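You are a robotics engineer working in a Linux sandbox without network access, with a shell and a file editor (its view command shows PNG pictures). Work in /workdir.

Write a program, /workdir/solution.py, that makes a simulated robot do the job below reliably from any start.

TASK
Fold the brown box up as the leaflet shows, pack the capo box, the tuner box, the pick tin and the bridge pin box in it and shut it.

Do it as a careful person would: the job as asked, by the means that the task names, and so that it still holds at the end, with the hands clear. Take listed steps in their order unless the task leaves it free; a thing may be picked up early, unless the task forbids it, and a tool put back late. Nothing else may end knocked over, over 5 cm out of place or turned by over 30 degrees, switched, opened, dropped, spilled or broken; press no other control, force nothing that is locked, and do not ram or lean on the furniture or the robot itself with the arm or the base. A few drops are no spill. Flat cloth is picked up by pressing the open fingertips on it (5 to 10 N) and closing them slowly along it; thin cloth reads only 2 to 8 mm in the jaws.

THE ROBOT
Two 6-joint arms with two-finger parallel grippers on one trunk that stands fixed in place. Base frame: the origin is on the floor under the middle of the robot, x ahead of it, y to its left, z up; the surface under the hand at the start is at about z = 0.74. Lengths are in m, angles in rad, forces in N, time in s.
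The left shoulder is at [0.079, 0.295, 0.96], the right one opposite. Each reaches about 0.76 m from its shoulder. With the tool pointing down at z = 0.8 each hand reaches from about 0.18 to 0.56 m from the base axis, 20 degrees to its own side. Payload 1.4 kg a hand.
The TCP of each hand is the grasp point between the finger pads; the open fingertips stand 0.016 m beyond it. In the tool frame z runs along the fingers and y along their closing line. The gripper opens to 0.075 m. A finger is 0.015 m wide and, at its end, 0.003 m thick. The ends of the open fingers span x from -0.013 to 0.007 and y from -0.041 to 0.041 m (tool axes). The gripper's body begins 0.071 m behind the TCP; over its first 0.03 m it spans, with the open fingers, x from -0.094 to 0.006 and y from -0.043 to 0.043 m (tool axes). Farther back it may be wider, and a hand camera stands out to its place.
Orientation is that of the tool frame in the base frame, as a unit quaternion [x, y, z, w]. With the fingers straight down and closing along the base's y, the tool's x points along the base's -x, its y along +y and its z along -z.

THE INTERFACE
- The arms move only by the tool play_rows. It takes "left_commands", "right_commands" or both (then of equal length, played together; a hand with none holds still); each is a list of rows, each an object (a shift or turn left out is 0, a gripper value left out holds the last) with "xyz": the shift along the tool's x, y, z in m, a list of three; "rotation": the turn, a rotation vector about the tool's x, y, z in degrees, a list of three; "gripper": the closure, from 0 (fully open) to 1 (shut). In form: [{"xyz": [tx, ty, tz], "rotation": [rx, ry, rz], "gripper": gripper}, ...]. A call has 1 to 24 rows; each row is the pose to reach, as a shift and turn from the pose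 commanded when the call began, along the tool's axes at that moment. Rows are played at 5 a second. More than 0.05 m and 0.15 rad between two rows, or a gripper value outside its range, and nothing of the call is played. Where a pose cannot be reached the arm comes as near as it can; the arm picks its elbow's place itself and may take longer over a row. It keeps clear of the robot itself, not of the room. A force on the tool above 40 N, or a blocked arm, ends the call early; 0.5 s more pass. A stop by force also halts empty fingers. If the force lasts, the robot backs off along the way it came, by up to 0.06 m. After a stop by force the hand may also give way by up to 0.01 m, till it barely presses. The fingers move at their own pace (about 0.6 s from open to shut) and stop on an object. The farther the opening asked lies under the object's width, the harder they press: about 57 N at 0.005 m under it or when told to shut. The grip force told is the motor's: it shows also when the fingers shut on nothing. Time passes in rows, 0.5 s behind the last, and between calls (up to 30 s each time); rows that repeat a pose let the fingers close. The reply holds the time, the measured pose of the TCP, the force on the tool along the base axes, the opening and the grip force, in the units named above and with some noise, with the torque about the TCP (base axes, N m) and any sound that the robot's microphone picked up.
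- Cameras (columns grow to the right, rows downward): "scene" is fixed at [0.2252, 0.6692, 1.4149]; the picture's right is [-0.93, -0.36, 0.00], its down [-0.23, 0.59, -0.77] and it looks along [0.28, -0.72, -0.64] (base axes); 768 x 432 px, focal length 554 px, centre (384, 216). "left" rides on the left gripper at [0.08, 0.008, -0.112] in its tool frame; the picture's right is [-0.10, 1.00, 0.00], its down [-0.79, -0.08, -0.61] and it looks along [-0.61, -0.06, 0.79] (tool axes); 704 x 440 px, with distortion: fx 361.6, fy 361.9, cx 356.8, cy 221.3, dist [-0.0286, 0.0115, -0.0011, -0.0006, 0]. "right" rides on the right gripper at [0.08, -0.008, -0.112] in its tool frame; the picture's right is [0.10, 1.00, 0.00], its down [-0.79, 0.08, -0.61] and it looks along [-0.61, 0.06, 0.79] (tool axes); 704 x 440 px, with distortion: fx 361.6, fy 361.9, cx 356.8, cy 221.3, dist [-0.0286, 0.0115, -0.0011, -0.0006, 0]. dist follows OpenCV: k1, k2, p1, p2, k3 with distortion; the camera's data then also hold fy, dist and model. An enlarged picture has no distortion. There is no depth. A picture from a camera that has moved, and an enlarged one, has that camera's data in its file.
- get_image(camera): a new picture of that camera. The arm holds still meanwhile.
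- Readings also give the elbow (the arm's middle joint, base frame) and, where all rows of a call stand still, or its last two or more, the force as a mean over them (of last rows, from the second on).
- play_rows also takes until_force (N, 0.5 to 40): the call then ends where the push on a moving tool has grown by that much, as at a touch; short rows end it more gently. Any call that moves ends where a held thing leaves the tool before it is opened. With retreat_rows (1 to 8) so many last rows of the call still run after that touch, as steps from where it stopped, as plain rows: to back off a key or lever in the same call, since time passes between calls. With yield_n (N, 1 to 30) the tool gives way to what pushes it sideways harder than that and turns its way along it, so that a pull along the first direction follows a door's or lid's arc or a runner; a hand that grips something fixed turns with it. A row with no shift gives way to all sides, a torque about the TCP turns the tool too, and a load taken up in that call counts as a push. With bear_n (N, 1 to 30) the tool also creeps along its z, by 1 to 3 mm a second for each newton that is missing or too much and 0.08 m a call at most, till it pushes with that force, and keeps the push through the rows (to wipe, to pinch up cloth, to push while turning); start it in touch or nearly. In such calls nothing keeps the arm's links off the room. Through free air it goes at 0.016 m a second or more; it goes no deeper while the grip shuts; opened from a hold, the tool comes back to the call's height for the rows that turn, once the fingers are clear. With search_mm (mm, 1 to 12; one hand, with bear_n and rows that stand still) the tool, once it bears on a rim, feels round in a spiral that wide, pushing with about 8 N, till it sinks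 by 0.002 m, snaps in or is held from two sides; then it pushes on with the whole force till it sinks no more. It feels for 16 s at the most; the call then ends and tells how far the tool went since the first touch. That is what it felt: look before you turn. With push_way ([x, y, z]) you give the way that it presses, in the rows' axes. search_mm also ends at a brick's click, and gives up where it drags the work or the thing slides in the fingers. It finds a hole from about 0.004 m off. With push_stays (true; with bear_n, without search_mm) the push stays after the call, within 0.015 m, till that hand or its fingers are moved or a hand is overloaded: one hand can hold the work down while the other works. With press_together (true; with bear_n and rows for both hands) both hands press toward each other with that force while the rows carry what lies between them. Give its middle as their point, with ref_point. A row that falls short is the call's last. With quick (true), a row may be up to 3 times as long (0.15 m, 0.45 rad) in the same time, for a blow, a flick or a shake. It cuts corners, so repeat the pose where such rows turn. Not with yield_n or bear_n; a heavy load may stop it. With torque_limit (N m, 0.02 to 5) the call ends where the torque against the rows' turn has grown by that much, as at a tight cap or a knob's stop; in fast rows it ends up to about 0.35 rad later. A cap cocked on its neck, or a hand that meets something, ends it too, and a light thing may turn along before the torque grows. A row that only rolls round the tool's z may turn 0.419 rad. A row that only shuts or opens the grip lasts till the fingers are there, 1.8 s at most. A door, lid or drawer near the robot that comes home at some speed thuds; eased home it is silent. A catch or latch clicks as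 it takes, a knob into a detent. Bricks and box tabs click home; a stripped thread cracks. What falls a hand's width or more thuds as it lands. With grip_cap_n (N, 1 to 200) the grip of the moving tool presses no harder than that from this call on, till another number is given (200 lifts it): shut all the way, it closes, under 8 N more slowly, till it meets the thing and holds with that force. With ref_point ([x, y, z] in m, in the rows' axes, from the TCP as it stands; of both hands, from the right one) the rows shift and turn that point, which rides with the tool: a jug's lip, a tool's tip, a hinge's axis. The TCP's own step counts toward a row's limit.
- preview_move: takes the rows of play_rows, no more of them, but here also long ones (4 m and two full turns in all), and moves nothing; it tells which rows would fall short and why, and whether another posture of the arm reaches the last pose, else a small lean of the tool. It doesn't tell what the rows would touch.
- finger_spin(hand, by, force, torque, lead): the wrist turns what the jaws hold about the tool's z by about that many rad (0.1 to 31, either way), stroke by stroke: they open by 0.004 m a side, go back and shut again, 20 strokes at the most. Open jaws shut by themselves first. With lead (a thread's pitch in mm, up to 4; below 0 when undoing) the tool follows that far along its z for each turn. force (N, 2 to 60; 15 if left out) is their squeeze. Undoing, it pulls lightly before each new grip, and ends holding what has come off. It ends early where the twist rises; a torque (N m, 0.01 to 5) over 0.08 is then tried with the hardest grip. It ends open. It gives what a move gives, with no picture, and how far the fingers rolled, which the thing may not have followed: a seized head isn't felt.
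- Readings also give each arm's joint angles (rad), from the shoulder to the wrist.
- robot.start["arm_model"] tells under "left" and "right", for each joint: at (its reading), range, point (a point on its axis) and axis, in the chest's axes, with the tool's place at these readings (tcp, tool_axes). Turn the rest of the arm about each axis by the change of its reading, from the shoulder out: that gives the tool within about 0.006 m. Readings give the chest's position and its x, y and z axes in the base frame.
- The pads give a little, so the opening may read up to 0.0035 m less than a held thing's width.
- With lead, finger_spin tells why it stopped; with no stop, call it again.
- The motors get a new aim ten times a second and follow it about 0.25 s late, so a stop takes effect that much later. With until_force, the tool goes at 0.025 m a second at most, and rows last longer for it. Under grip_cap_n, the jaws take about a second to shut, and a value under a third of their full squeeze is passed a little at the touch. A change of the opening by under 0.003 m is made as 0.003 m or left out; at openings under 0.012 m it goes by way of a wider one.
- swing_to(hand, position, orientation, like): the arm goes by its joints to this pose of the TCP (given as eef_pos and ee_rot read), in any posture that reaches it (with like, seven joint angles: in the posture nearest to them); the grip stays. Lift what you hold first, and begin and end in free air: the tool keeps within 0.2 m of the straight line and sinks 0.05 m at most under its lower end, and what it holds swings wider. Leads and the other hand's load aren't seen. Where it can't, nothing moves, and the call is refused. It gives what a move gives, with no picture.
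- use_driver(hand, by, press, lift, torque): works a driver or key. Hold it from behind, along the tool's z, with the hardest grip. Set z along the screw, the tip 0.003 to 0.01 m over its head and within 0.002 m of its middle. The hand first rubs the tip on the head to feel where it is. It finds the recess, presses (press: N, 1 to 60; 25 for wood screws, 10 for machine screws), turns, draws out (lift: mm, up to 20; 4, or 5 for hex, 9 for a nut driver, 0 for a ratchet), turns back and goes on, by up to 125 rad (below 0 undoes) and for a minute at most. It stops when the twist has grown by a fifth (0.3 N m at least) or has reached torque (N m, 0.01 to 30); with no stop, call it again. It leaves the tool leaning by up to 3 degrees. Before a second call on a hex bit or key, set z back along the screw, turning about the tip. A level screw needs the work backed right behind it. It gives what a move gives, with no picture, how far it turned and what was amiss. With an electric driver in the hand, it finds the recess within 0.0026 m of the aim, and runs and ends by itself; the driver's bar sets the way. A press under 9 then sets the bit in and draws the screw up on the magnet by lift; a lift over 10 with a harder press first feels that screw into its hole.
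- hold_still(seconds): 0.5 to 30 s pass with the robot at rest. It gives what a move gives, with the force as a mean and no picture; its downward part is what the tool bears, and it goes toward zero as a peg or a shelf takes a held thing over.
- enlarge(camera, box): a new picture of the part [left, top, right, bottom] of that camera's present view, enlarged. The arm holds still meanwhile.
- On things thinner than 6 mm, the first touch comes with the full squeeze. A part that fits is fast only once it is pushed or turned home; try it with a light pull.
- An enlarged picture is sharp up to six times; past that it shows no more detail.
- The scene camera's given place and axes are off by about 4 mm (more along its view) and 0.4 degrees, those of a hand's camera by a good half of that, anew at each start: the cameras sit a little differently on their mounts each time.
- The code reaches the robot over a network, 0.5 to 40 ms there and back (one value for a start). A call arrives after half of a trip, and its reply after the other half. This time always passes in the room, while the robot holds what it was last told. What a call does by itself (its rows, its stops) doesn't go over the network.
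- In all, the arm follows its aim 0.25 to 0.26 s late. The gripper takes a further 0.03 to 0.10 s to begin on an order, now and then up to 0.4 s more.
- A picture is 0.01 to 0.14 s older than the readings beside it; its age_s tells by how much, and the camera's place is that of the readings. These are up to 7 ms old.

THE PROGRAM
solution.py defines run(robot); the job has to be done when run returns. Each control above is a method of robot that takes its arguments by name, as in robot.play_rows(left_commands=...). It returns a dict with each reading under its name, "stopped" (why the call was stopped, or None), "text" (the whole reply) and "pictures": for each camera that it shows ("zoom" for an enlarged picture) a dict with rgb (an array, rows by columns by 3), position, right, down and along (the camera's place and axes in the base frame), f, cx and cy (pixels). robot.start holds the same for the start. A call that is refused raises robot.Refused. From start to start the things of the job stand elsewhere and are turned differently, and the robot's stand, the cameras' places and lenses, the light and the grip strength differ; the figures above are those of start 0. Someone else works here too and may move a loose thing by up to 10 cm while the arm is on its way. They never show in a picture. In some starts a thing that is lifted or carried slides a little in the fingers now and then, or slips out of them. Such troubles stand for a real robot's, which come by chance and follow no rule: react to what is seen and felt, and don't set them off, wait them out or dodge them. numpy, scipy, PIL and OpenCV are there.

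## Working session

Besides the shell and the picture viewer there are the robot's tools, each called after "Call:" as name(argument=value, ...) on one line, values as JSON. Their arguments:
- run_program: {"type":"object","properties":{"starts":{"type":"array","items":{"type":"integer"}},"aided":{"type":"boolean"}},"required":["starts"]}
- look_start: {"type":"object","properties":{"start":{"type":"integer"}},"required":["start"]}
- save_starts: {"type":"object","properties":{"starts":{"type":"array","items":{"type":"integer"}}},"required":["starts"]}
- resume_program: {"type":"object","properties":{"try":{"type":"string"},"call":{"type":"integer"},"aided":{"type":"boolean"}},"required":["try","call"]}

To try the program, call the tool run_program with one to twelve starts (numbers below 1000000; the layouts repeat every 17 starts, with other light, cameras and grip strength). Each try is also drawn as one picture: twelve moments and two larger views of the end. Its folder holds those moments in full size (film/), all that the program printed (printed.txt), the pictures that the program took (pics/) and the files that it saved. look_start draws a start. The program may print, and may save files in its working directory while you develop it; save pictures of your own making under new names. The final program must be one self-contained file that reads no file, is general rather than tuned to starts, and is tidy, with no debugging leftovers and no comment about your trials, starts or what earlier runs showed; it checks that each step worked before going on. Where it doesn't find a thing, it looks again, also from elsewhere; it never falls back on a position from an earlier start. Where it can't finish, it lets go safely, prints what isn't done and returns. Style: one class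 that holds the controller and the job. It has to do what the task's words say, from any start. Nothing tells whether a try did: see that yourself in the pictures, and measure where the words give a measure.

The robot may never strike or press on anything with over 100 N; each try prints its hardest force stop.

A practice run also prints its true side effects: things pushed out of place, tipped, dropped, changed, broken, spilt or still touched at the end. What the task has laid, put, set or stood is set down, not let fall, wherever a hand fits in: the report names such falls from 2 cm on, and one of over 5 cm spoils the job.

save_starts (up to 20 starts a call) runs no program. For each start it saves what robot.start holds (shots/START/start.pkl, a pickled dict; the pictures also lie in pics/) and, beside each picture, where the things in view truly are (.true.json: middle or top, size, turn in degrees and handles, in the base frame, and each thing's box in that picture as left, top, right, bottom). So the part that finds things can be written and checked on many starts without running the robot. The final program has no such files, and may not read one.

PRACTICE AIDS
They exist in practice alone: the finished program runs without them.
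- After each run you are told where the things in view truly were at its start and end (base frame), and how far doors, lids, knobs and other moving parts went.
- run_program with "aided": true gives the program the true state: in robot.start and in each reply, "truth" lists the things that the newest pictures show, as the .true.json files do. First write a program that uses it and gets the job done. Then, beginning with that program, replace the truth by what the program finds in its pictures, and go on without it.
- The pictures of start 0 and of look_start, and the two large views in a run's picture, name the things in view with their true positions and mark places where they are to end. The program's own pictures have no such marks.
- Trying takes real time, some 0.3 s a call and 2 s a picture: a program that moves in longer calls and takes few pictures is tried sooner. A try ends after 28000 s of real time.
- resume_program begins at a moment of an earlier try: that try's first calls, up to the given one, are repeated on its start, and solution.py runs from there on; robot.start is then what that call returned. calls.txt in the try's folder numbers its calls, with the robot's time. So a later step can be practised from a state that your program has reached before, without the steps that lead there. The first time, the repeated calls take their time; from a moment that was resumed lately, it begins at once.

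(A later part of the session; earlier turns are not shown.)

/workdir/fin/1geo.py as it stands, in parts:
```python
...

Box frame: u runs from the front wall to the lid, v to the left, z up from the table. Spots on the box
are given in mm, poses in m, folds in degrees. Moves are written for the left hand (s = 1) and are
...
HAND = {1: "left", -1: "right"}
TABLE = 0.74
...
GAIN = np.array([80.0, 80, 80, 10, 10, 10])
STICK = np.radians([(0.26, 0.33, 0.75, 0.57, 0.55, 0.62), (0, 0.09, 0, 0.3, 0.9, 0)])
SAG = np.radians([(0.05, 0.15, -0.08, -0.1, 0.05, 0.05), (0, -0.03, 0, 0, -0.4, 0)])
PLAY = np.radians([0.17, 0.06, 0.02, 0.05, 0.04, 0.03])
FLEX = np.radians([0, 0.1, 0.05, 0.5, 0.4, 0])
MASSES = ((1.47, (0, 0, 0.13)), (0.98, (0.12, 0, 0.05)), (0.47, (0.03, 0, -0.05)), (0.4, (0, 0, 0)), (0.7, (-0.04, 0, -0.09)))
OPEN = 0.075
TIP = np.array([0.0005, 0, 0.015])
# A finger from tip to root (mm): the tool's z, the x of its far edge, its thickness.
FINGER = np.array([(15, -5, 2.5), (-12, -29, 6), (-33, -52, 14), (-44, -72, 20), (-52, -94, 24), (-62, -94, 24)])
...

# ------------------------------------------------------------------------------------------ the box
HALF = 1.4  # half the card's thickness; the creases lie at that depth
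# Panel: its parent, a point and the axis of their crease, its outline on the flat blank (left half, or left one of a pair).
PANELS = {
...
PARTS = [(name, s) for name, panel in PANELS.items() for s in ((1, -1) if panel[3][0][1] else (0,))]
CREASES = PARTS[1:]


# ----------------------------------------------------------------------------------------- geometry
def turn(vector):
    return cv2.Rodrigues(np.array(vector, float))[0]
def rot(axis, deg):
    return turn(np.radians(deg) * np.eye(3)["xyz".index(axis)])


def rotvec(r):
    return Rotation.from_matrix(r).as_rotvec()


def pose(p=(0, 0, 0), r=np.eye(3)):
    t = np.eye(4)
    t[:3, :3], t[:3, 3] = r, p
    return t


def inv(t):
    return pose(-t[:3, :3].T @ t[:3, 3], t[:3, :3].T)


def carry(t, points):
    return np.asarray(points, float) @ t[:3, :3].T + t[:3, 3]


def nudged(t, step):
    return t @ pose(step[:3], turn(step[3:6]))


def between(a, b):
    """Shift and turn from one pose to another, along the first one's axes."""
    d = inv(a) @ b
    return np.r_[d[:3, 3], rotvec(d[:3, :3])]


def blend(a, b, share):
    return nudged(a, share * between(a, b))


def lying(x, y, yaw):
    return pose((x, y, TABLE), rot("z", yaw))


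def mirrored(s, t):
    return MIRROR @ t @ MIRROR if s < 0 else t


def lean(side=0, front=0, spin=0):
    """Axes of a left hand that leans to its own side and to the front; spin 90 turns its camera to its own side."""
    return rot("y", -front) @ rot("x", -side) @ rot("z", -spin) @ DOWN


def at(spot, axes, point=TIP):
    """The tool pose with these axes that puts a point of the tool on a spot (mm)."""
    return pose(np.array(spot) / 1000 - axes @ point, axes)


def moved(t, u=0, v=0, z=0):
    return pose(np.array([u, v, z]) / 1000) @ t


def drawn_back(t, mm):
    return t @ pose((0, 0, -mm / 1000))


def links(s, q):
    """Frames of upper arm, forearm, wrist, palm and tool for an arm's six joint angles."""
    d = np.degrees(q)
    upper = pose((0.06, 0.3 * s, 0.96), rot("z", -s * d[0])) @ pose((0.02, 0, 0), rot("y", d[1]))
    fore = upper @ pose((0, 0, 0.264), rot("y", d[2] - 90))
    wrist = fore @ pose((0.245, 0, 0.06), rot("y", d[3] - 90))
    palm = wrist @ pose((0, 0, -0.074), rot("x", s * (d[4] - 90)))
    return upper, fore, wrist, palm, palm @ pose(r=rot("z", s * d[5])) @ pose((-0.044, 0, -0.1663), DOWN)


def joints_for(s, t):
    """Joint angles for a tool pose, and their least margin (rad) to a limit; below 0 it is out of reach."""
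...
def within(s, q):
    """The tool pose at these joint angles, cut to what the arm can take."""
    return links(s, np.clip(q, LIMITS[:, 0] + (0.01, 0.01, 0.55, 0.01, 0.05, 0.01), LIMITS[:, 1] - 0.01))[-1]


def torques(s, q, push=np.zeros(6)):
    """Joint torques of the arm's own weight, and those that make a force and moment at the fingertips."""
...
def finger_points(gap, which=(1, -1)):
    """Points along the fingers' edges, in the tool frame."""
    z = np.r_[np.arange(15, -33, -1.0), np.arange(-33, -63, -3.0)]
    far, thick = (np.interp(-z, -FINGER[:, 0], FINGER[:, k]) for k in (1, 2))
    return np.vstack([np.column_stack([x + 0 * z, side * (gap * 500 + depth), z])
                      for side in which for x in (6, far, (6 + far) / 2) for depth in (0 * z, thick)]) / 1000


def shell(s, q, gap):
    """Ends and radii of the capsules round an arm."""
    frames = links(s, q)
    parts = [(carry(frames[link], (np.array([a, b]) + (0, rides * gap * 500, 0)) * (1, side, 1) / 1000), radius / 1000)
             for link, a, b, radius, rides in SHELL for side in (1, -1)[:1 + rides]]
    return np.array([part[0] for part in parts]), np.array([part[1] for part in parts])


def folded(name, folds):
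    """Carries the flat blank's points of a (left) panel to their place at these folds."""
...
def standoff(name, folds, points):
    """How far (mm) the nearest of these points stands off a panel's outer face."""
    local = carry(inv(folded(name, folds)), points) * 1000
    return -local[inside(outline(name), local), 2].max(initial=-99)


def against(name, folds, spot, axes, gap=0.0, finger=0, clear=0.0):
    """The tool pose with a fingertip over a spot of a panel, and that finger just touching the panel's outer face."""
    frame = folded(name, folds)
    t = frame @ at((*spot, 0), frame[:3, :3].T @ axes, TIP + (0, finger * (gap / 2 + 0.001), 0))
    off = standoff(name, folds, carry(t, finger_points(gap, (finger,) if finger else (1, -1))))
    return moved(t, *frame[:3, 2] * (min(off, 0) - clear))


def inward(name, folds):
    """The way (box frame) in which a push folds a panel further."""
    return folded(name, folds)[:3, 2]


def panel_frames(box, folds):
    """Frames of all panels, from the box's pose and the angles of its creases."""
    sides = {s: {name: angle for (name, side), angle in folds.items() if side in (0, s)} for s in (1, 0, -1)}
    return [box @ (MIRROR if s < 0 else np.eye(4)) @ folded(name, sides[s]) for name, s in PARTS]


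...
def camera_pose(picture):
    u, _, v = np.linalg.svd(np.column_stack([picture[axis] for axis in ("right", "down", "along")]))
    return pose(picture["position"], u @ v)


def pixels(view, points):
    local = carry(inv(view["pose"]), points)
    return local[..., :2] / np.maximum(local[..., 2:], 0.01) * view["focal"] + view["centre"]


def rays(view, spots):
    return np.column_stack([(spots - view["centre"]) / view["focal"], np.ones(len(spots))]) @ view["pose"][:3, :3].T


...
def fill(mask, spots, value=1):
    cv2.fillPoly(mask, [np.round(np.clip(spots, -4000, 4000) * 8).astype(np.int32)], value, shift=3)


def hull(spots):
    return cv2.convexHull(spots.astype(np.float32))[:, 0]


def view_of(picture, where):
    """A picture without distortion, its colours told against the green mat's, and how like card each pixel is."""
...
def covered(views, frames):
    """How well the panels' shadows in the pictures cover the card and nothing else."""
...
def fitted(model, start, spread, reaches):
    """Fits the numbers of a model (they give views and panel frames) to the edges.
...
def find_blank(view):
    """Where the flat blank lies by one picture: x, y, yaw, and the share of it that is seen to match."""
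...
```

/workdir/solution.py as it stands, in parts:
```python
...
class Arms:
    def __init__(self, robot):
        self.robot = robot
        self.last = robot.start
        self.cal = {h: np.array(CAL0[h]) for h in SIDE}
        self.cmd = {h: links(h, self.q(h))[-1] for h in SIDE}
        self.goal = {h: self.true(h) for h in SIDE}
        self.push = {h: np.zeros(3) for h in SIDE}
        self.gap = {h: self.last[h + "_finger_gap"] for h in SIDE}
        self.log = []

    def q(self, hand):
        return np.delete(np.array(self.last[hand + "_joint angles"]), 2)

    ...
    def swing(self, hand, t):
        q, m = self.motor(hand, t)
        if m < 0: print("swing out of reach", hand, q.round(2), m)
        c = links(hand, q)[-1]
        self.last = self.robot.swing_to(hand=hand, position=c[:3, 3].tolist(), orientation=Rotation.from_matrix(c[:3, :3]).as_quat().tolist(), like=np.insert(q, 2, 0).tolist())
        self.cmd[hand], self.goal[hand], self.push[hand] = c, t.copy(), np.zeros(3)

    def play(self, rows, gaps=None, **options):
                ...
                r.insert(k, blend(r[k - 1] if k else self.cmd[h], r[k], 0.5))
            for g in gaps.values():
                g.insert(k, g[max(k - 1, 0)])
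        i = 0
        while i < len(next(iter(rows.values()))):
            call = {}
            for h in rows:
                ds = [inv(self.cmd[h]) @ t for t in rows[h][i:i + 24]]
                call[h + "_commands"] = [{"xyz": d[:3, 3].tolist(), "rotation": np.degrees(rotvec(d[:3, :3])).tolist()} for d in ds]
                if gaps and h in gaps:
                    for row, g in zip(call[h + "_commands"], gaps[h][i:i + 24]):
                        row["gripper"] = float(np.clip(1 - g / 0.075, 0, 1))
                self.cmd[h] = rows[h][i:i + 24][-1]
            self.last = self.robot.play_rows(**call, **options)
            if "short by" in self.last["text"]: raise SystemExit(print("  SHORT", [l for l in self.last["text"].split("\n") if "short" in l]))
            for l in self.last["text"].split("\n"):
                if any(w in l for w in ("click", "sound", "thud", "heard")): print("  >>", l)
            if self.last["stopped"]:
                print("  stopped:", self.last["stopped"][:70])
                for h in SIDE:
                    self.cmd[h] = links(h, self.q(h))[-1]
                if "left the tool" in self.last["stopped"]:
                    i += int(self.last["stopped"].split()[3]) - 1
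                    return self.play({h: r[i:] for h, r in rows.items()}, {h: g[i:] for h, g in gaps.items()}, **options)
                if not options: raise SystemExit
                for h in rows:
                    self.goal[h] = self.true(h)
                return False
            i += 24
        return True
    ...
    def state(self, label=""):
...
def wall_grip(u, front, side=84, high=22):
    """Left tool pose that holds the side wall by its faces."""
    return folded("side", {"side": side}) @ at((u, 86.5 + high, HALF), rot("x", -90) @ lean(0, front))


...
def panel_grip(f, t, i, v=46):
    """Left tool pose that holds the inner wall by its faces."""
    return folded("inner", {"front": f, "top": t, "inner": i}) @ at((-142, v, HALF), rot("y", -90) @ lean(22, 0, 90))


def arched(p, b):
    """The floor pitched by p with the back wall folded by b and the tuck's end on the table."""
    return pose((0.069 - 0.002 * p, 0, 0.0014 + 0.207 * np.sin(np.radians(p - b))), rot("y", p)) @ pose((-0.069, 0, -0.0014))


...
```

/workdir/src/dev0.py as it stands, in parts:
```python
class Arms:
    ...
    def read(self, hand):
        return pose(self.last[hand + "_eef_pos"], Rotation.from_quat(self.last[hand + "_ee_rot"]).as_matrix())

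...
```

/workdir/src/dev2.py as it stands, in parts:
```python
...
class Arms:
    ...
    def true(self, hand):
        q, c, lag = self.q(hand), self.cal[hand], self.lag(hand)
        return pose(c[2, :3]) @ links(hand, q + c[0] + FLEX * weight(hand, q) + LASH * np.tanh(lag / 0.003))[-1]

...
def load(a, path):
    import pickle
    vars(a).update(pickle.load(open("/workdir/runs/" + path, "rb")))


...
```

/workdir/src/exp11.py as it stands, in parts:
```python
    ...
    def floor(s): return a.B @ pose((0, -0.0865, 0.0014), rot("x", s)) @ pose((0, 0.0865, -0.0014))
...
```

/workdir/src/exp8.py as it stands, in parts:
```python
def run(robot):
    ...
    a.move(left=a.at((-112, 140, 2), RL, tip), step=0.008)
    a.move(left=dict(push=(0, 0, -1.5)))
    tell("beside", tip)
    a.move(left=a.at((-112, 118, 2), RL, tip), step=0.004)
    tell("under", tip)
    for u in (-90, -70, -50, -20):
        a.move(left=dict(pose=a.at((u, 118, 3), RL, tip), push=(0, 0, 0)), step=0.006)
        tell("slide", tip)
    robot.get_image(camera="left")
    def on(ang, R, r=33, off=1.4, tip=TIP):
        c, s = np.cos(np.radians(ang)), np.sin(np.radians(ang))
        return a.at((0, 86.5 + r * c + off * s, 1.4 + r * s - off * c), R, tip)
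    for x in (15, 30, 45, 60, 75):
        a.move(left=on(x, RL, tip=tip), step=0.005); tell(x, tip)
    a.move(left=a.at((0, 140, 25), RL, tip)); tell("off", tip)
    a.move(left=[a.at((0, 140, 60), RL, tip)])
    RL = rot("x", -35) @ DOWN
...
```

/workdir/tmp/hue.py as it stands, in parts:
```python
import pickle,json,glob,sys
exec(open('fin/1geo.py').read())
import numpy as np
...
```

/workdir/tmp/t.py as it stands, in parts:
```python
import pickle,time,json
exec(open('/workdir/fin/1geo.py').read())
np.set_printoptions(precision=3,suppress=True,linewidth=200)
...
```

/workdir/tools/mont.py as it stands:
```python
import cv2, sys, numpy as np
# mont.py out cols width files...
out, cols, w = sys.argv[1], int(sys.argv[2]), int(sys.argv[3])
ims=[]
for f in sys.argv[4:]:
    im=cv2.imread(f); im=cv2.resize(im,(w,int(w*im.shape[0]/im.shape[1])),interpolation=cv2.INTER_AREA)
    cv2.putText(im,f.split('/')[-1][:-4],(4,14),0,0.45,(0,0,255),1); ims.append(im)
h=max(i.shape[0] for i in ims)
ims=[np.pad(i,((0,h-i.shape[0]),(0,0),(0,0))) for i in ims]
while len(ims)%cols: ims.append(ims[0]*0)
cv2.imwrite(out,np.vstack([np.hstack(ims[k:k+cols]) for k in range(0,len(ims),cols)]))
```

```bash
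cd /workdir; python3 - <<'E'
s=open('fin/1geo.py').read()
s=s.replace("OPEN = 0.075\nTIP = np.array([0.0005, 0, 0.015])\n","OPEN = 75\nTIP = np.array([0.0005, 0, 0.015])\nCORNER = np.array([0.006, 0, 0.015])\nSLACK = (0, 0, 0)\n")
s=s.replace("side * (gap * 500 + depth)","side * (gap / 2 + depth)").replace("rides * gap * 500","rides * gap / 2")
s=s.replace("TIP + (0, finger * (gap / 2 + 0.001), 0)","TIP + (0, finger * (gap / 2 + 1) / 1000, 0)")
s=s.replace("""CREASES = PARTS[1:]
""","""CREASES = PARTS[1:]
# Thing: its size, the direction of its hue against the mat's (degrees) and the least strength of that hue, its row in the box.
THINGS = {"capo box": ((72, 36, 18), 0, 0.45, -26), "tuner box": ((62, 40, 18), 115, 0.28, 23),
          "pick tin": ((55, 40, 16), 287, 0.45, 23), "bridge pin box": ((50, 36, 16), 217, 0.2, -26)}
""")
s=s.replace("""def drawn_back(t, mm):
    return t @ pose((0, 0, -mm / 1000))
""","""def drawn_back(t, mm):
    return t @ pose((0, 0, -mm / 1000))


def viewing(spot, axes, mm):
    \"\"\"The tool pose with these axes whose camera sees a spot from that far, clear of the fingers.\"\"\"
    return at(spot, axes, (0.08, 0.008, -0.112) + rot("y", -22)[:, 2] * mm / 1000)


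def to(goal=None, push=None, gap=None):
    \"\"\"A way point: pose, push (N, then N m) and opening (mm); what is left out stays as it was.\"\"\"
    return goal, push, gap
""")
s+='''

def searched(score, start, steps, ranges):
    """The numbers that score best: each is tried over its range, if it has one, and in ever finer steps."""
    best, top = np.array(start, float), score(start)
    for fineness in (1, 1, 0.4, 0.4, 0.15):
        for k, step in enumerate(steps):
            for values in (ranges[k] * (fineness == 1), best[k] + fineness * step * np.array([-2, -1, 1, 2])):
                for value in values:
                    trial = np.r_[best[:k], value, best[k + 1:]]
                    gain = score(trial) - top
                    if gain > 0:
                        best, top = trial, top + gain
    return best


def block(place, size):
    return carry(place, [np.multiply(size, (x, y, z)) / 1000 for x in (-0.5, 0.5) for y in (-0.5, 0.5) for z in (0, 1)])


def find_thing(view, name):
    """The patch of a picture that is most like a thing: its misfit (mm), its pose, and its size as it lies."""
    (length, width, height), shade, strength, _ = THINGS[name]
    colour = view["hue"] @ (1, 1j) * np.exp(-1j * np.radians(shade))
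    mask = (colour.real > strength) & (abs(colour.imag) < 0.36 * colour.real) & (view["light"] > 12) & (view["free"] > 0)
    mask = cv2.morphologyEx(cv2.morphologyEx(np.uint8(mask), cv2.MORPH_CLOSE, np.ones((3, 3))), cv2.MORPH_OPEN, np.ones((2, 2)), anchor=(0, 0))
    ways = np.array([(np.cos(a), np.sin(a)) for a in np.linspace(0, 2 * np.pi, 32, endpoint=False)]).T
    eye, best = view["pose"][:3, 3], (np.inf, None, None)
    for patch in cv2.findContours(mask, cv2.RETR_EXTERNAL, cv2.CHAIN_APPROX_SIMPLE)[0]:
        spots = hull(patch[:, 0])
        ray = rays(view, (spots.min(0) + spots.max(0))[None] / 2)[0]
        far = (TABLE + 0.01 - eye[2]) / ray[2]
        middle, mm = eye + far * ray, 1000 * far / view["focal"][0]
        if not (far > 0 and 0.1 < middle[0] < 0.8 and abs(middle[1]) < 0.6 and 400 < cv2.contourArea(spots) * mm ** 2 < 6000):
            continue
        for size, doubt in (((length, width, height), 0), ((length, height, width), 0.6), ((width, height, length), 0.6)):
            def errors(x):
                return ((pixels(view, block(lying(*x), size)) @ ways).max(0) - (spots @ ways).max(0) - 0.3) * mm
            for yaw in (0, 60, 120):
                fit = least_squares(errors, (*middle[:2], yaw), x_scale=(0.001, 0.001, 2), method="lm", max_nfev=60)
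                best = min(best, (doubt + np.sqrt(np.mean(fit.fun ** 2)), lying(*fit.x), size), key=lambda match: match[0])
    return best
'''
open('fin/1geo.py','w').write(s)
E
cat > tmp/th.py <<'E'
import pickle,json,glob,sys,time
exec(open('fin/1geo.py').read())
np.set_printoptions(precision=1,suppress=True)
for cam in ('scene','left'):
  for k in range(17):
    st=pickle.load(open(f'shots/{k}/start.pkl','rb')); p=st['pictures'][cam]; v=view_of(p,camera_pose(p)); T={}
    for f in glob.glob(f'shots/{k}/pics/*.true.json'):
        for t in json.load(open(f))['things']: T[t['name']]=t
    seen=[t['name'] for t in json.load(open(f'shots/{k}/pics/000_{cam}.true.json'))['things']]
    out=f'{cam[0]}{k:2d}'; t0=time.time()
    for n in THINGS:
        m,pl,size=find_thing(v,n)
        if pl is None: out+='   -%s               '%'- '[n not in seen]; continue
        e=np.linalg.norm(pl[:2,3]-T[n]['centre'][:2])*1000 if n in T else -1
        y=(np.degrees(np.arctan2(pl[1,0],pl[0,0]))-T[n]['yaw']+90)%180-90 if n in T else 0
        out+=' |%s%4.1f e%4.0f y%4.0f h%2d'%(' *'[n not in seen],m,e,y,size[2])
    print(out,'%.1fs'%(time.time()-t0))
E
python3 tmp/th.py
```

```text
s 0 |  1.5 e  10 y   1 h18 |  9.5 e  18 y  69 h18 |  2.5 e  10 y   1 h16 |  1.6 e  12 y  -1 h16 0.2s
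s 1 |  2.0 e   8 y   1 h18 |  2.4 e  17 y   2 h18 |  3.1 e  11 y  -1 h16 |  9.3 e  35 y -33 h16 0.4s
s 2 |  1.3 e   3 y   0 h18 | 13.7 e 622 y  24 h62 |  2.1 e   4 y  -0 h16   --                0.3s
s 3 |  1.3 e  10 y   0 h18   --                |  2.0 e  10 y   0 h16   --                0.1s
s 4 |  1.4 e   8 y   1 h18 |  1.7 e  12 y   3 h18 |  2.6 e  10 y   1 h16 |  9.1 e   3 y  14 h16 0.3s
s 5 |  1.8 e   3 y  -1 h18 |  9.5 e 758 y -86 h62 |  3.3 e   1 y   1 h16   --                0.3s
s 6 |  1.8 e 373 y -40 h18 |  1.3 e  12 y   1 h18 |  3.1 e  23 y  -0 h16 |  1.5 e  14 y   0 h16 0.3s
s 7 |  2.2 e   6 y  -0 h18   --                |  2.7 e   5 y   1 h16   --                0.1s
s 8 |  1.2 e  12 y  -1 h18 |  1.5 e  21 y  -1 h18 |  2.1 e  11 y  -1 h16   --                0.2s
s 9 |  4.0 e 354 y  52 h72 |  2.4 e  19 y  -1 h18 |  4.0 e  19 y   2 h16 |  2.8 e  16 y  -6 h36 0.2s
s10 |  1.2 e  14 y   1 h18 |  1.5 e  24 y   2 h18 |  2.6 e  13 y  -1 h16   --                0.1s
s11 |  1.6 e  12 y  -1 h18 |  1.5 e   5 y   2 h18 | 11.3 e  24 y  53 h16 |  0.9 e   4 y  -1 h16 0.2s
s12 |  9.1 e  18 y   1 h18 |  1.5 e   4 y  -1 h18 |  6.6 e  10 y   8 h16 |  1.0 e   4 y  -2 h16 0.3s
s13   --                |  1.7 e   3 y  -0 h18 |  8.7 e  14 y -15 h16 |  1.8 e   3 y   2 h16 0.2s
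s14 |  1.6 e   7 y   0 h18 |  1.9 e   6 y   1 h18 |  3.9 e   8 y  -6 h16 |  1.6 e   7 y  -0 h16 0.3s
s15 |  2.3 e   6 y  -5 h18 |  3.7 e  10 y  -1 h18 |  6.1 e  13 y   1 h16 |  5.2 e  28 y  76 h50 0.4s
s16 |  1.8 e  14 y  -3 h18 |  3.7 e   9 y  -7 h18 |  2.4 e  12 y   2 h16 |  1.0 e   8 y  -0 h16 0.3s
l 0 |  0.8 e   7 y   3 h18 | 12.1 e 757 y -29 h18 |  2.0 e   9 y   2 h16   --                0.2s
l 1 |  3.0 e 308 y  74 h18 | 10.6 e 778 y -61 h18 |  2.8 e   9 y  -4 h16 |  2.3 e  21 y  -6 h16 0.3s
l 2 |  4.3 e  19 y  -3 h36 |  9.7 e  50 y -45 h18 |  2.0 e  14 y   4 h16 |  1.3 e  54 y  -0 h16 0.5s
l 3 |  4.0 e  24 y -81 h72 |  4.4 e  27 y -20 h18 |  2.0 e  12 y  -1 h16   --                0.3s
l 4 |  0.8 e   9 y   2 h18 | 16.6 e 698 y -16 h18 |  3.5 e  12 y  -3 h16 |  2.5 e  25 y   4 h16 0.3s
l 5 |  4.3 e 242 y -47 h18 |  2.9 e  21 y  -4 h18 |  4.4 e   3 y -41 h55 |  2.5 e  19 y   2 h16 0.4s
l 6 |  1.5 e   7 y  -1 h18 |  1.8 e  11 y  -0 h18 | 12.0 e  30 y  -7 h55 |  1.9 e  12 y   2 h16 0.3s
l 7 |  0.9 e   5 y  -1 h18 | 12.6 e 827 y -68 h18 |  2.2 e   7 y  -0 h16   --                0.3s
l 8 |  5.9 e 294 y -90 h18 | 14.1 e 809 y -70 h18 |  4.2 e  14 y   7 h16 |  8.6 e  41 y  41 h16 0.4s
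l 9 |  3.9 e 362 y  78 h18 | 13.2 e 678 y -49 h18 |  2.9 e  23 y   6 h16   --                0.6s
l10 |  4.3 e  42 y   6 h36 |  3.7 e  84 y  -7 h40 |  1.8 e  32 y  -1 h16 |  9.7 e 689 y -29 h36 0.4s
l11 |  3.4 e   4 y  -9 h36 |  7.2 e   7 y -27 h18 |  2.8 e   2 y   0 h16   --                0.5s
l12 |  1.3 e  14 y  -1 h18 |  4.4 e  42 y -26 h18 |  2.8 e  14 y   0 h16   --                0.4s
l13 |  5.3 e 299 y -65 h18 | 13.1 e 783 y  81 h18 |  3.2 e  28 y   3 h16 | 13.9 e 127 y -18 h16 0.4s
l14 |  5.0 e 352 y  72 h72 | 13.1 e 753 y -39 h18 |  2.6 e   8 y  -0 h16   --                0.2s
l15 |  6.5 e  10 y   6 h18 |  8.3 e  12 y -28 h18 | 14.0 e 341 y -32 h16 |  1.8 e  19 y   3 h16 0.4s
l16 |  1.3 e  11 y  -0 h18 |  0.7 e  15 y  -0 h18 |  2.1 e   9 y   1 h16 |  0.5 e  18 y  -1 h16 0.4s
```

```bash
cd /workdir; python3 tools/mont.py tmp/m.png 2 640 shots/6/pics/000_scene.png shots/9/pics/000_scene.png shots/1/pics/000_left.png shots/13/pics/000_scene.png
```

```text
(no output)
```

View /workdir/tmp/m.png

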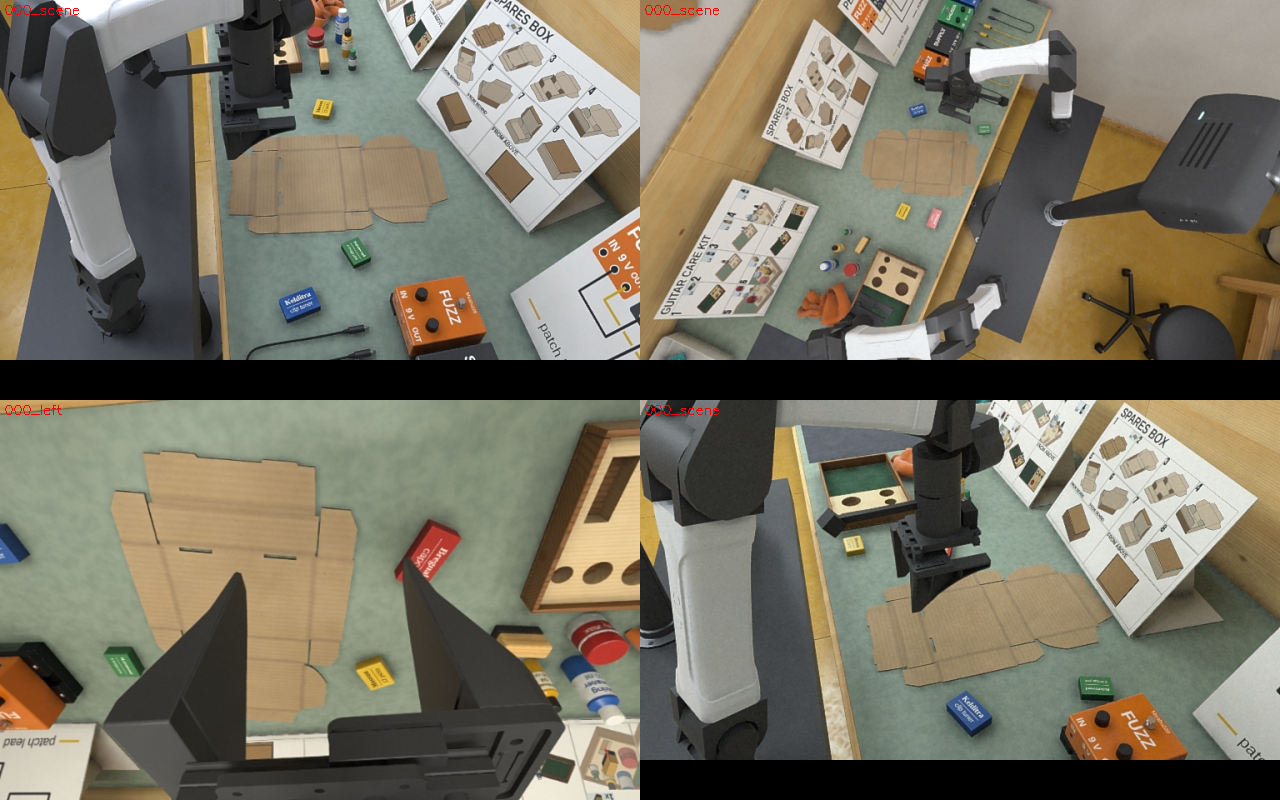

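```bash
cd /workdir; python3 - <<'E'
s=open('fin/1geo.py').read()
s=s.replace('"capo box": ((72, 36, 18), 0, 0.45, -26)','"capo box": ((72, 36, 18), 0, 0.32, -26)').replace('287, 0.45, 23','287, 0.5, 23')
s=s.replace("""                return ((pixels(view, block(lying(*x), size)) @ ways).max(0) - (spots @ ways).max(0) - 0.3) * mm
""","""                over = (spots @ ways).max(0) - (pixels(view, block(lying(*x), size)) @ ways).max(0)
                return (over - np.clip(over.mean(), -1, 2)) * mm
""")
open('fin/1geo.py','w').write(s)
E
cat > fin/2poses.py <<'E'


# -------------------------------------------------------------- the left hand's poses on the box (mm)
def on_floor(z, v=22):
    """A fingertip on the floor."""
    return at((0, v, z), lean(31, 10))


def on_blank_edge(tilt, out=0, up=0):
    """A pad on the edge of the flat blank, which is tipped up about the far side's crease."""
    v, z = (216.5 + out) * rot("z", tilt)[:2, 0]
    return at((-20, v - 86.5, z + up), lean(6 - tilt / 4, 3 + 0.4 * tilt), CORNER + (0, OPEN / 2000, 0))


def on_side(angle, force):
    """The outer finger under a side wall, folding it."""
    gap, folds = np.interp(angle, (30, 70), (24, 13)), {"side": angle}
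    t = against("side", folds, (0, 118), lean(np.interp(angle, (15, 90, 140, 160), (52, 35, 30, 22)), 12), gap, 1)
    return to(moved(t, z=max(0, 6 - 1000 * carry(t, TIP + (0, gap / 2000, 0))[2])), force * inward("side", folds), gap)


def on_ear(name, angle, force=0, clear=0, up=0):
    """The shut fingers on an ear of the upright side wall."""
    folds = {"side": 86, name: angle}
    u, leaning, spins = (105, (8, 19), (0, 50, 60)) if name == "bear" else (-105, (6, 10), (105, 75, 60))
    t = against(name, folds, (u, 112), lean(*leaning, np.interp(angle, (0, 90, 150), spins)), clear=clear)
    return to(moved(t, z=up), force * inward(name, folds), 0)


def beside_wall(angle, force=0, clear=0, up=0):
    """The shut fingers on the outside of the upright side wall."""
    t = against("side", {"side": angle}, (0, 112), lean(8, 15), clear=clear)
    return to(moved(t, z=up), force * inward("side", {"side": angle}), 0)


def arched(pitch, back):
    """The floor with its front raised and the back wall folded, while the tuck's end rests on the table."""
    hinge = np.array([69, 0, HALF]) / 1000
    return moved(pose(hinge, rot("y", pitch)) @ pose(-hinge), u=-2 * pitch, z=207 * np.sin(np.radians(pitch - back)))


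def side_grip(pitch=0, back=0):
    return arched(pitch, back) @ folded("side", {"side": 89}) @ at((40, 108.5, HALF), rot("x", -90) @ lean(0, 21))


def inner_grip(front=0, top=0, inner=0, pitch=0, back=0):
    frame = arched(pitch, back) @ folded("inner", {"front": front, "top": top, "inner": inner})
    return frame @ at((-142, 46, HALF), rot("y", -90) @ lean(22, 0, 90))


def profile(front, top, inner, high, low):
    """Outer points (u, z): that high on the front wall, its top's two corners, that far along the inner wall."""
    folds = {"front": front, "top": top, "inner": inner}
    spots = (("front", -69.1 - high), ("front", -114.1), ("top", -120.9), ("inner", -120.9 - low))
    return np.array([1000 * carry(folded(name, folds), (u / 1000, 0, 0))[::2] for name, u in spots])


def jaws(point, tilt, gap, push=SLACK):
    """Jaws across the front wall, the rear fingertip at a point (u, z)."""
    return to(at((point[0], 42, point[1]), rot("y", -tilt) @ lean(18, 0, 90), TIP + (0, gap / 2000, 0)), push, gap)


def raising(front, force=0, clear=0):
    """The shut fingers under the front wall."""
    points, (across, along) = profile(front, 2, 57, 36, 0), rot("z", 35).T[:2, :2]
    tip = points[0] + across * (((points[:3] - points[0]) @ across - (2.5, 3.5, 4)).min() - clear)
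    return jaws(tip + max(0, 8 - tip[1]) * along / along[1], 35, 0, force * rot("y", -min(35, 90 - front))[:, 0])


def rolling(front, top, inner, tilt, loose, push=SLACK, clear=0):
    """One finger before the front wall and one on the inner wall."""
    points, total = profile(front, top, inner, 0, 30), front + top + inner
    across, wall, face = (rot("z", angle)[:2, 0] for angle in (tilt, 90 - front, 90 - total))
    tip = points[3] - face * (clear + 2.5 * max(0, np.sin(np.radians(total - tilt))))
    return jaws(tip, tilt, max(0, (tip - points[0]) @ wall / (across @ wall) + loose), push)


def front_grip():
    return at((-65.7, 55, 22), lean(30, -2, 90))


def lid_grip(name, folds, spot, side=42, off=0):
    """Jaws across the lid or one of its flaps, coming from the side."""
    return folded(name, folds) @ at((*spot, HALF + off), rot("y", 90) @ lean(side, 0, 90))


def under_lid(back, lid, force=0):
    """The lower finger under the lid's wing, raising the back wall."""
    folds, share = {"back": back, "lid": lid}, np.clip((back + lid - 15) / 70, 0, 1)
    axes = blend(pose(r=lean(52, 18)), pose(r=lean(42, 0, 90)), share)[:3, :3]
    return to(against("wing", folds, (165 + 23 * share, 100), axes, 32, 1), force * inward("wing", folds), 32)


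def straddling(back, lid):
    """Open jaws with one finger behind the back wall and the other on the lid."""
    folds, points = {"back": back, "lid": lid}, finger_points(OPEN, (-1,))
    poses = [against("back", folds, (105, 0), lean(57, 0, spin), OPEN, 1) for spin in range(0, 90, 2)]
    return poses[max(0, np.argmax([standoff("lid", folds, carry(t, points)) < 0 for t in poses]) - 1)]


def on_tuck(lid, tuck, clear=0):
    return against("tuck", {"back": 90, "lid": lid, "tuck": tuck}, (265, 0), lean(22, 35, 90), clear=clear)


def on_lid(lid, clear=0):
    return against("lid", {"back": 90, "lid": lid}, (226, 0), lean(22, 20, 90), clear=clear)
E
cat > fin/3class.py <<'E'


class BoxPacker:
    def __init__(self, robot):
        self.robot, self.last = robot, robot.start
        self.command = {s: links(s, self.joints(s))[-1] for s in HAND}
        self.mount = {s: inv(self.command[s]) @ camera_pose(self.last["pictures"][HAND[s]]) for s in HAND}
        self.errors = {s: np.zeros(15) for s in HAND}  # of the joints (6), the camera's mount (6) and the shoulder's place (3)
        self.goal, self.push = dict(self.command), {s: np.zeros(6) for s in HAND}
        self.gap = {s: self.opening(s) for s in HAND}
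        self.box, self.folds = lying(0.4, 0, 0), dict.fromkeys(CREASES, 0.0)
        self.clicks, self.carrying = 0, False
        self.things = {}

    # ------------------------------------------------------------------------------------- the arms
    def joints(self, s):
        return np.delete(np.array(self.last[HAND[s] + "_joint angles"]), 2)

    def opening(self, s):
        return 1000 * self.last[HAND[s] + "_finger_gap"]

    def lag(self, s):
        return joints_for(s, self.command[s])[0] - self.joints(s)

    def posture(self, s):
        """The joint angles with their flex and play."""
        return self.joints(s) + FLEX * torques(s, self.joints(s))[0] - PLAY * np.tanh(self.lag(s) / 0.003)

    def tool(self, s):
        """Where the tool truly is."""
        return pose(self.errors[s][12:]) @ links(s, self.posture(s) + self.errors[s][:6])[-1]

    def motors(self, s, t):
        """The joint readings at which the tool truly has this pose, and their margin."""
        q, margin = joints_for(s, pose(-self.errors[s][12:]) @ t)
        return q - self.errors[s][:6] - FLEX * torques(s, q)[0], margin

    def placed(self, s, t):
        return self.box @ mirrored(s, t)

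    def local(self, s, t):
        return mirrored(s, inv(self.box) @ t)

    def here(self, s):
        return self.local(s, self.goal[s])

    def call(self, control, **arguments):
        try:
            reply = getattr(self.robot, control)(**arguments)
        except self.robot.Refused as refusal:
            raise RuntimeError(refusal)
        self.last = {**self.last, **reply}
        self.clicks += reply["text"].partition("heard")[2].count("click")
        return reply

    def play(self, rows, gaps):
        """Plays poses and openings. Card may slide out of the jaws; any other stop is trouble."""
        while any(rows.values()):
            commands = {}
            for s in rows:
                steps = [between(self.command[s], t) for t in rows[s][:24]]
                commands[HAND[s] + "_commands"] = [
                    {"xyz": step[:3].tolist(), "rotation": np.degrees(step[3:]).tolist(),
                     **({"gripper": float(np.clip(1 - gaps[s][k] / OPEN, 0, 1))} if s in gaps else {})} for k, step in enumerate(steps)]
            reply, played = self.call("play_rows", **commands), 24
            self.command.update({s: rows[s][:24][-1] for s in rows})
            if reply["stopped"] or "short by" in reply["text"]:
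                self.command = {s: links(s, self.joints(s))[-1] for s in HAND}
                if self.carrying or "left the tool" not in (reply["stopped"] or ""):
                    raise RuntimeError(reply["stopped"] or "a pose was out of reach")
                played = int(reply["stopped"].split()[3]) - 1
                other = {s: [self.aim(s, self.goal[s], self.push[s])] * len(next(iter(rows.values()))) for s in HAND if s not in rows}
                rows, gaps = {**rows, **other}, {s: gaps.get(s) or [self.gap[s]] * len(next(iter(rows.values()))) for s in HAND}
            rows, gaps = ({s: values[played:] for s, values in table.items()} for table in (rows, gaps))
            rows, gaps = self.in_short_rows(rows, gaps)

    def in_short_rows(self, rows, gaps):
        """Halves the steps that are too long for one row."""
        k = 0
        while k < len(next(iter(rows.values()))):
            before = {s: rows[s][k - 1] if k else self.command[s] for s in rows}
            if max(max(np.linalg.norm(between(before[s], rows[s][k]).reshape(2, 3), axis=1) / (0.048, 0.147)) for s in rows) < 1:
                k += 1
                continue
            for s in rows:
                rows[s].insert(k, blend(before[s], rows[s][k], 0.5))
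            for values in gaps.values():
                values.insert(k, values[max(k - 1, 0)])
        return rows, gaps

    def aim(self, s, t, push, lead=0):
        """The command that brings the soft arm to a pose and makes it push there; lead gets moving joints over their friction."""
        q = self.motors(s, t)[0]
        weight, load = torques(s, q, push)
        return within(s, q + load / GAIN + SAG[0] + SAG[1] * weight + lead * (0.9 * (STICK[0] + STICK[1] * abs(weight)) + PLAY))

    def move(self, s, mine, others=(), step=15, swing=0.09, rest=0):
        """Leads this hand and the other through way points (box frame), by at most step (mm) and swing (rad) a row."""
        paths = {hand: list(path) for hand, path in ((s, mine), (-s, others)) if len(path)}
        legs, states = max(map(len, paths.values())), {}
        for hand, path in paths.items():
            states[hand] = [(self.goal[hand], self.push[hand], self.gap[hand])]
            for point in path + [to()] * (legs - len(path)):
                goal, push, gap = point if isinstance(point, tuple) else to(point)
                if push is not None:
                    push = (np.r_[push, 0, 0, 0][:6] * (1, hand, 1, hand, 1, hand)).reshape(2, 3) @ self.box[:3, :3].T
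                new = (None if goal is None else self.placed(hand, goal), None if push is None else push.ravel(), gap)
                states[hand].append(tuple(old if value is None else value for old, value in zip(states[hand][-1], new)))
        counts = np.ones(legs)
        for path in states.values():
            for k, (a, b) in enumerate(zip(path, path[1:])):
                shift, angle = np.linalg.norm(between(a[0], b[0]).reshape(2, 3), axis=1)
                counts[k] = max(counts[k], 1000 * shift / step, angle / swing, np.linalg.norm(a[1] - b[1]) / 2, abs(a[2] - b[2]) / 25)
        rows, gaps = {}, {}
        for hand, path in states.items():
            rows[hand], openings, before, lead = [], [], self.joints(hand), np.zeros(6)
            for a, b, count in zip(path, path[1:], np.ceil(counts - 1e-6)):
                for share in np.arange(1, count + 1) / count:
                    goal, push = blend(a[0], b[0], share), a[1] + share * (b[1] - a[1])
                    q = self.motors(hand, goal)[0]
                    moving = abs(q - before) > 0.0015
                    lead, before = np.where(moving, np.sign(q - before), lead / 2), np.where(moving, q, before)
                    rows[hand].append(self.aim(hand, goal, push, lead))
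                    openings.append(a[2] + share * (b[2] - a[2]))
            rows[hand] += [self.aim(hand, goal, push, 0.6 * lead)] * rest
            if any(state[2] != self.gap[hand] for state in path):
                gaps[hand] = openings + openings[-1:] * rest
            self.goal[hand], self.push[hand], self.gap[hand] = path[-1]
        self.play(*self.in_short_rows(rows, gaps))

    def travel(self, s, mine, others=None):
        """Goes through free air, joint by joint, to a way point for this hand and one for the other."""
        paths = []
        for hand, point in ((s, mine), (-s, others)):
            paths.append([])
            if point is not None:
                goal, _, gap = point if isinstance(point, tuple) else to(point)
                start, end = (joints_for(hand, t)[0] for t in (self.goal[hand], self.placed(hand, goal)))
                count = 1 + int(max(abs(end - start)) / 0.4) if others is None else 4
                paths[-1] = [to(self.local(hand, links(hand, q)[-1]), SLACK, gap) for q in np.linspace(start, end, count + 1)[1:]]
        self.move(s, *paths, step=35, swing=0.14, rest=1)

    def swing(self, s, t):
        """Sends an arm by its joints to a pose (box frame), whatever it was told before."""
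        self.goal[s], self.push[s] = self.placed(s, t), np.zeros(6)
        self.command[s] = self.aim(s, self.goal[s], self.push[s])
        self.call("swing_to", hand=HAND[s], position=self.command[s][:3, 3].tolist(),
                  orientation=Rotation.from_matrix(self.command[s][:3, :3]).as_quat().tolist(),
                  like=np.insert(joints_for(s, self.command[s])[0], 2, 0).tolist())

    def settle(self, *hands):
        """Coaxes free hands to within a millimetre of their goals."""
        for _ in range(5):
            rows = {}
            for s in hands:
                if np.linalg.norm(carry(self.tool(s), TIP) - carry(self.goal[s], TIP)) > 0.001:
                    off, weight = self.motors(s, self.goal[s])[0] - self.motors(s, self.tool(s))[0], torques(s, self.joints(s))[0]
                    edge = np.sign(off) * (SAG[0] + SAG[1] * weight) + 0.85 * (STICK[0] + STICK[1] * abs(weight))
                    lead = np.sign(off) * np.maximum(edge, np.sign(off) * self.lag(s))
                    rows[s] = [within(s, self.joints(s) + np.where(abs(off) > 0.001, off + lead, self.lag(s)))]
            if rows:
                self.play(*self.in_short_rows(rows, {}))

    def grip(self, s, what=None, thickness=0, force=200):
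        """Shuts the jaws with at most that force, and makes sure that they hold something that thick (mm)."""
        self.call("play_rows", grip_cap_n=force, **{HAND[s] + "_commands": [{"gripper": 1.0}] * 2})
        self.gap[s] = 0
        if what:
            self.holds(s, what, thickness)

    def holds(self, s, what, thickness):
        if not max(1, thickness - 4.5) < self.opening(s) < thickness + 4:
            raise RuntimeError(f"the {what} is not in the {HAND[s]} hand")

    def let_go(self):
        """Opens both hands where they are and draws them up out of the work."""
        self.carrying = False
        for s in HAND:
            self.goal[s], self.push[s], self.gap[s] = self.tool(s), np.zeros(6), self.opening(s)
        self.move(1, *([to(gap=min(OPEN, self.gap[s] + 24)), to()] for s in HAND), rest=1)
        for s in sorted(HAND, key=lambda hand: -self.goal[hand][2, 3]):
            self.move(s, [drawn_back(self.here(s), 45), moved(drawn_back(self.here(s), 60), v=20, z=40)])
            self.swing(s, self.lookout(s))

    # ---------------------------------------------------------------------------------- the cameras
    def view(self, s):
        """A new picture of a hand's camera (0: the scene's), with the arms blanked out."""
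        name = HAND.get(s, "scene")
        picture = self.call("get_image", camera=name)["pictures"][name]
        view = view_of(picture, self.tool(s) @ nudged(self.mount[s], self.errors[s][6:12]) if s else camera_pose(picture))
        for hand in HAND:
            tool = self.tool(hand)
            for (a, b), radius in zip(*shell(hand, joints_for(hand, tool)[0], self.opening(hand))):
                for point in np.linspace(a, b, 12):
                    depth = carry(inv(view["pose"]), point)[2]
                    if depth > 1.5 * radius + 0.01:
                        spot = np.clip(pixels(view, point), -4000, 4000).astype(int).tolist()
                        cv2.circle(view["free"], spot, int(view["focal"][0] * radius / depth) + 3, 0, -1)
            for finger in (1, -1):
                points = carry(tool, finger_points(self.opening(hand), (finger,)))
                if carry(inv(view["pose"]), points)[:, 2].min() > 0.02:
                    fill(view["free"], hull(pixels(view, points)), 0)
        view["card"] *= view["free"]
        return view

    def calibrate(self):
        """Learns each arm's joint errors and camera mount from views of the flat blank."""
        self.box = np.eye(4) @ lying(0, 0, 0)
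        for s in HAND:
            self.swing(s, at((220, 430, 220), lean(10, 10, 20)))
        x, y, yaw, _ = find_blank(self.view(0))
        flat, spread = panel_frames(np.eye(4), {}), np.repeat([0.05, 0.002, 0.005, 0.006], [6, 3, 3, 3])
        blank, sights = np.array([x, y, yaw]), []

        def errors(numbers):
            box, arms = lying(*blank + numbers[:3] * (0.05, 0.05, 5)), dict(zip(HAND, numbers[3:].reshape(2, -1) * spread))
            cameras = [pose(arms[s][12:]) @ links(s, q + arms[s][:6])[-1] @ nudged(self.mount[s], arms[s][6:12]) for s, q, _, _ in sights]
            return np.concatenate([numbers] + [weight @ between(box @ seen, camera) for camera, (_, _, seen, weight) in zip(cameras, sights)])
        numbers = np.zeros(33)
        for s in HAND:
            for u, v, *leaning in CALIBRATION:
                self.travel(s, to(viewing((420 + u, 500 * s * y + v, 0), lean(*leaning), 300), gap=0))
                view = self.view(s)
                guess = inv(lying(*find_blank(view)[:3])) @ view["pose"]
                scale = np.repeat([0.03, 0.08], 3)
                step, sureness, (found, sought) = fitted(lambda n: ([{**view, "pose": nudged(guess, n)}], flat), np.zeros(6), scale, (24, 16, 8, 4, 2))
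                if found.sum() > max(60, 0.7 * sought.sum()):
                    doubt = np.linalg.inv(sureness) * np.outer(scale, scale) + np.diag(np.repeat([0.0006, 0.002], 3) ** 2)
                    sights.append((s, self.posture(s), nudged(guess, step), np.linalg.inv(np.linalg.cholesky(doubt))))
                    numbers = least_squares(errors, numbers, loss="soft_l1", f_scale=2).x
                    self.errors = dict(zip(HAND, numbers[3:].reshape(2, -1) * spread))
            self.travel(s, at((220, 430, 220), lean(10, 10, 20)))
        self.box = lying(*blank + numbers[:3] * (0.05, 0.05, 5))
        good = np.linalg.norm(errors(numbers)[33:].reshape(-1, 6), axis=1) < 7
        if any(sum(ok for ok, sight in zip(good, sights) if sight[0] == s) < 6 for s in HAND):
            raise RuntimeError("the views of the blank do not agree")

    def lookout(self, s, side=22, far=380):
        """A pose from which a hand sees the whole box."""
        middle = 1000 * carry(self.box, (0.03, 0, 0)) * (1, s, 0)
        return self.local(s, lying(0, 0, 0) @ mirrored(s, viewing((np.clip(middle[0], 370, 480), middle[1], 30), lean(side, 10, 60), far)))

    def look(self):
        """Finds the box and the angles of its creases anew, starting from what they are believed to be."""
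        for side, far in ((22, 380), (10, 420), (32, 420)):
            self.travel(1, *(to(self.lookout(s, side, far), gap=0) for s in HAND))
            views = [self.view(s) for s in HAND]
            belief = np.r_[self.box[:2, 3], np.degrees(rotvec(self.box[:3, :3])[2]), [self.folds[crease] for crease in CREASES]]

            def frames(numbers):
                return panel_frames(lying(*numbers[:3]), dict(zip(CREASES, numbers[3:])))

            def score(numbers):
                return covered(views, frames(numbers)) - 0.5 * abs(numbers - belief)[3:].sum()
            rough = searched(lambda place: score(np.r_[place, belief[3:]]), belief[:3], (0.015, 0.015, 5), [[]] * 3)
            rough = searched(score, np.r_[rough, belief[3:]], [0.005, 0.005, 2] + [6] * len(CREASES), [[]] * 3 + [[0, 20, 45, 70, 90]] * len(CREASES))
            numbers, _, (found, sought) = fitted(
                lambda n: ([{**view, "pose": nudged(view["pose"], step)} for view, step in zip(views, n[-12:].reshape(2, 6))], frames(n)),
                np.r_[rough, np.zeros(12)], np.r_[0.005, 0.005, 2, [5] * len(CREASES), np.tile(np.repeat([0.001, 0.003], 3), 2)], (6, 4, 3, 2))
            if found.sum() > max(80, 0.7 * sought.sum()):
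                self.box, self.folds = lying(*numbers[:3]), dict(zip(CREASES, numbers[3:]))
                return
        raise RuntimeError("the box is not to be seen")

    def expect(self, s=0, **folds):
        self.folds.update({(name, s if (name, s) in CREASES else 0): angle for name, angle in folds.items()})

    def fold(self, name, s=0):
        return self.folds[name, s]

    def lid_folds(self, **others):
        return {"back": self.fold("back"), "lid": self.fold("lid"), **others}

    # -------------------------------------------------------------------------------------- folding
    def slide_blank(self):
        """Slides the flat blank, under a fingertip of each hand, to where the arms can work on it."""
        self.travel(1, *[to(on_floor(70, 60), gap=0)] * 2)
        self.move(1, *[[on_floor(12, 60), to(on_floor(3, 60), (0, 0, -6))]] * 2, rest=1)
        self.box = self.station()
        self.move(1, *[[on_floor(3, 60), to(), to(push=SLACK), on_floor(60, 60)]] * 2, step=10)

    def tip_blank(self, s):
        """Pins the far side wall down and tips the blank up by its near edge: that creases the far side and lifts the near one."""
        def pin(z):
            return at((-20, 102, z), lean(33, 0, 90), CORNER)

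        def tipping(tilt):
            squeeze, lift = np.interp(tilt, (0, 15), (4.5, 9)), np.interp(tilt, (0, 20), (0, 1.8))
            return to(on_blank_edge(tilt), rot("x", tilt) @ (0, -squeeze, lift))
        self.travel(s, to(on_blank_edge(0, 8, 70), gap=OPEN), to(pin(70), gap=OPEN))
        if self.fold("side", -s) > 10:
            self.move(-s, [pin(15), pin(3), to(push=(0, 0, -22))], step=10)
            return
        self.move(s, [on_blank_edge(0, 7, 15)], [pin(15)], rest=1)
        self.settle(1, -1)
        self.move(s, [on_blank_edge(0, 4), to(push=(0, 0, -4))], [pin(3), to(push=(0, 0, -22))], step=6)
        self.move(s, [to(on_blank_edge(0), (0, -4.5, -4))], step=2, rest=1)
        self.move(s, [tipping(tilt) for tilt in (0.5, 2, 5, *range(9, 46, 4), 39, 33, 27, 21)])
        self.move(s, [to(on_blank_edge(19), SLACK), on_blank_edge(19, 25)])
        self.expect(-s, side=18)

    def fold_side(self, s):
        """Folds a side wall well past upright, so that it springs back to upright."""
        def under(v, z):
            return at((0, v, z), lean(52, 12), TIP + (0, 0.013, 0))
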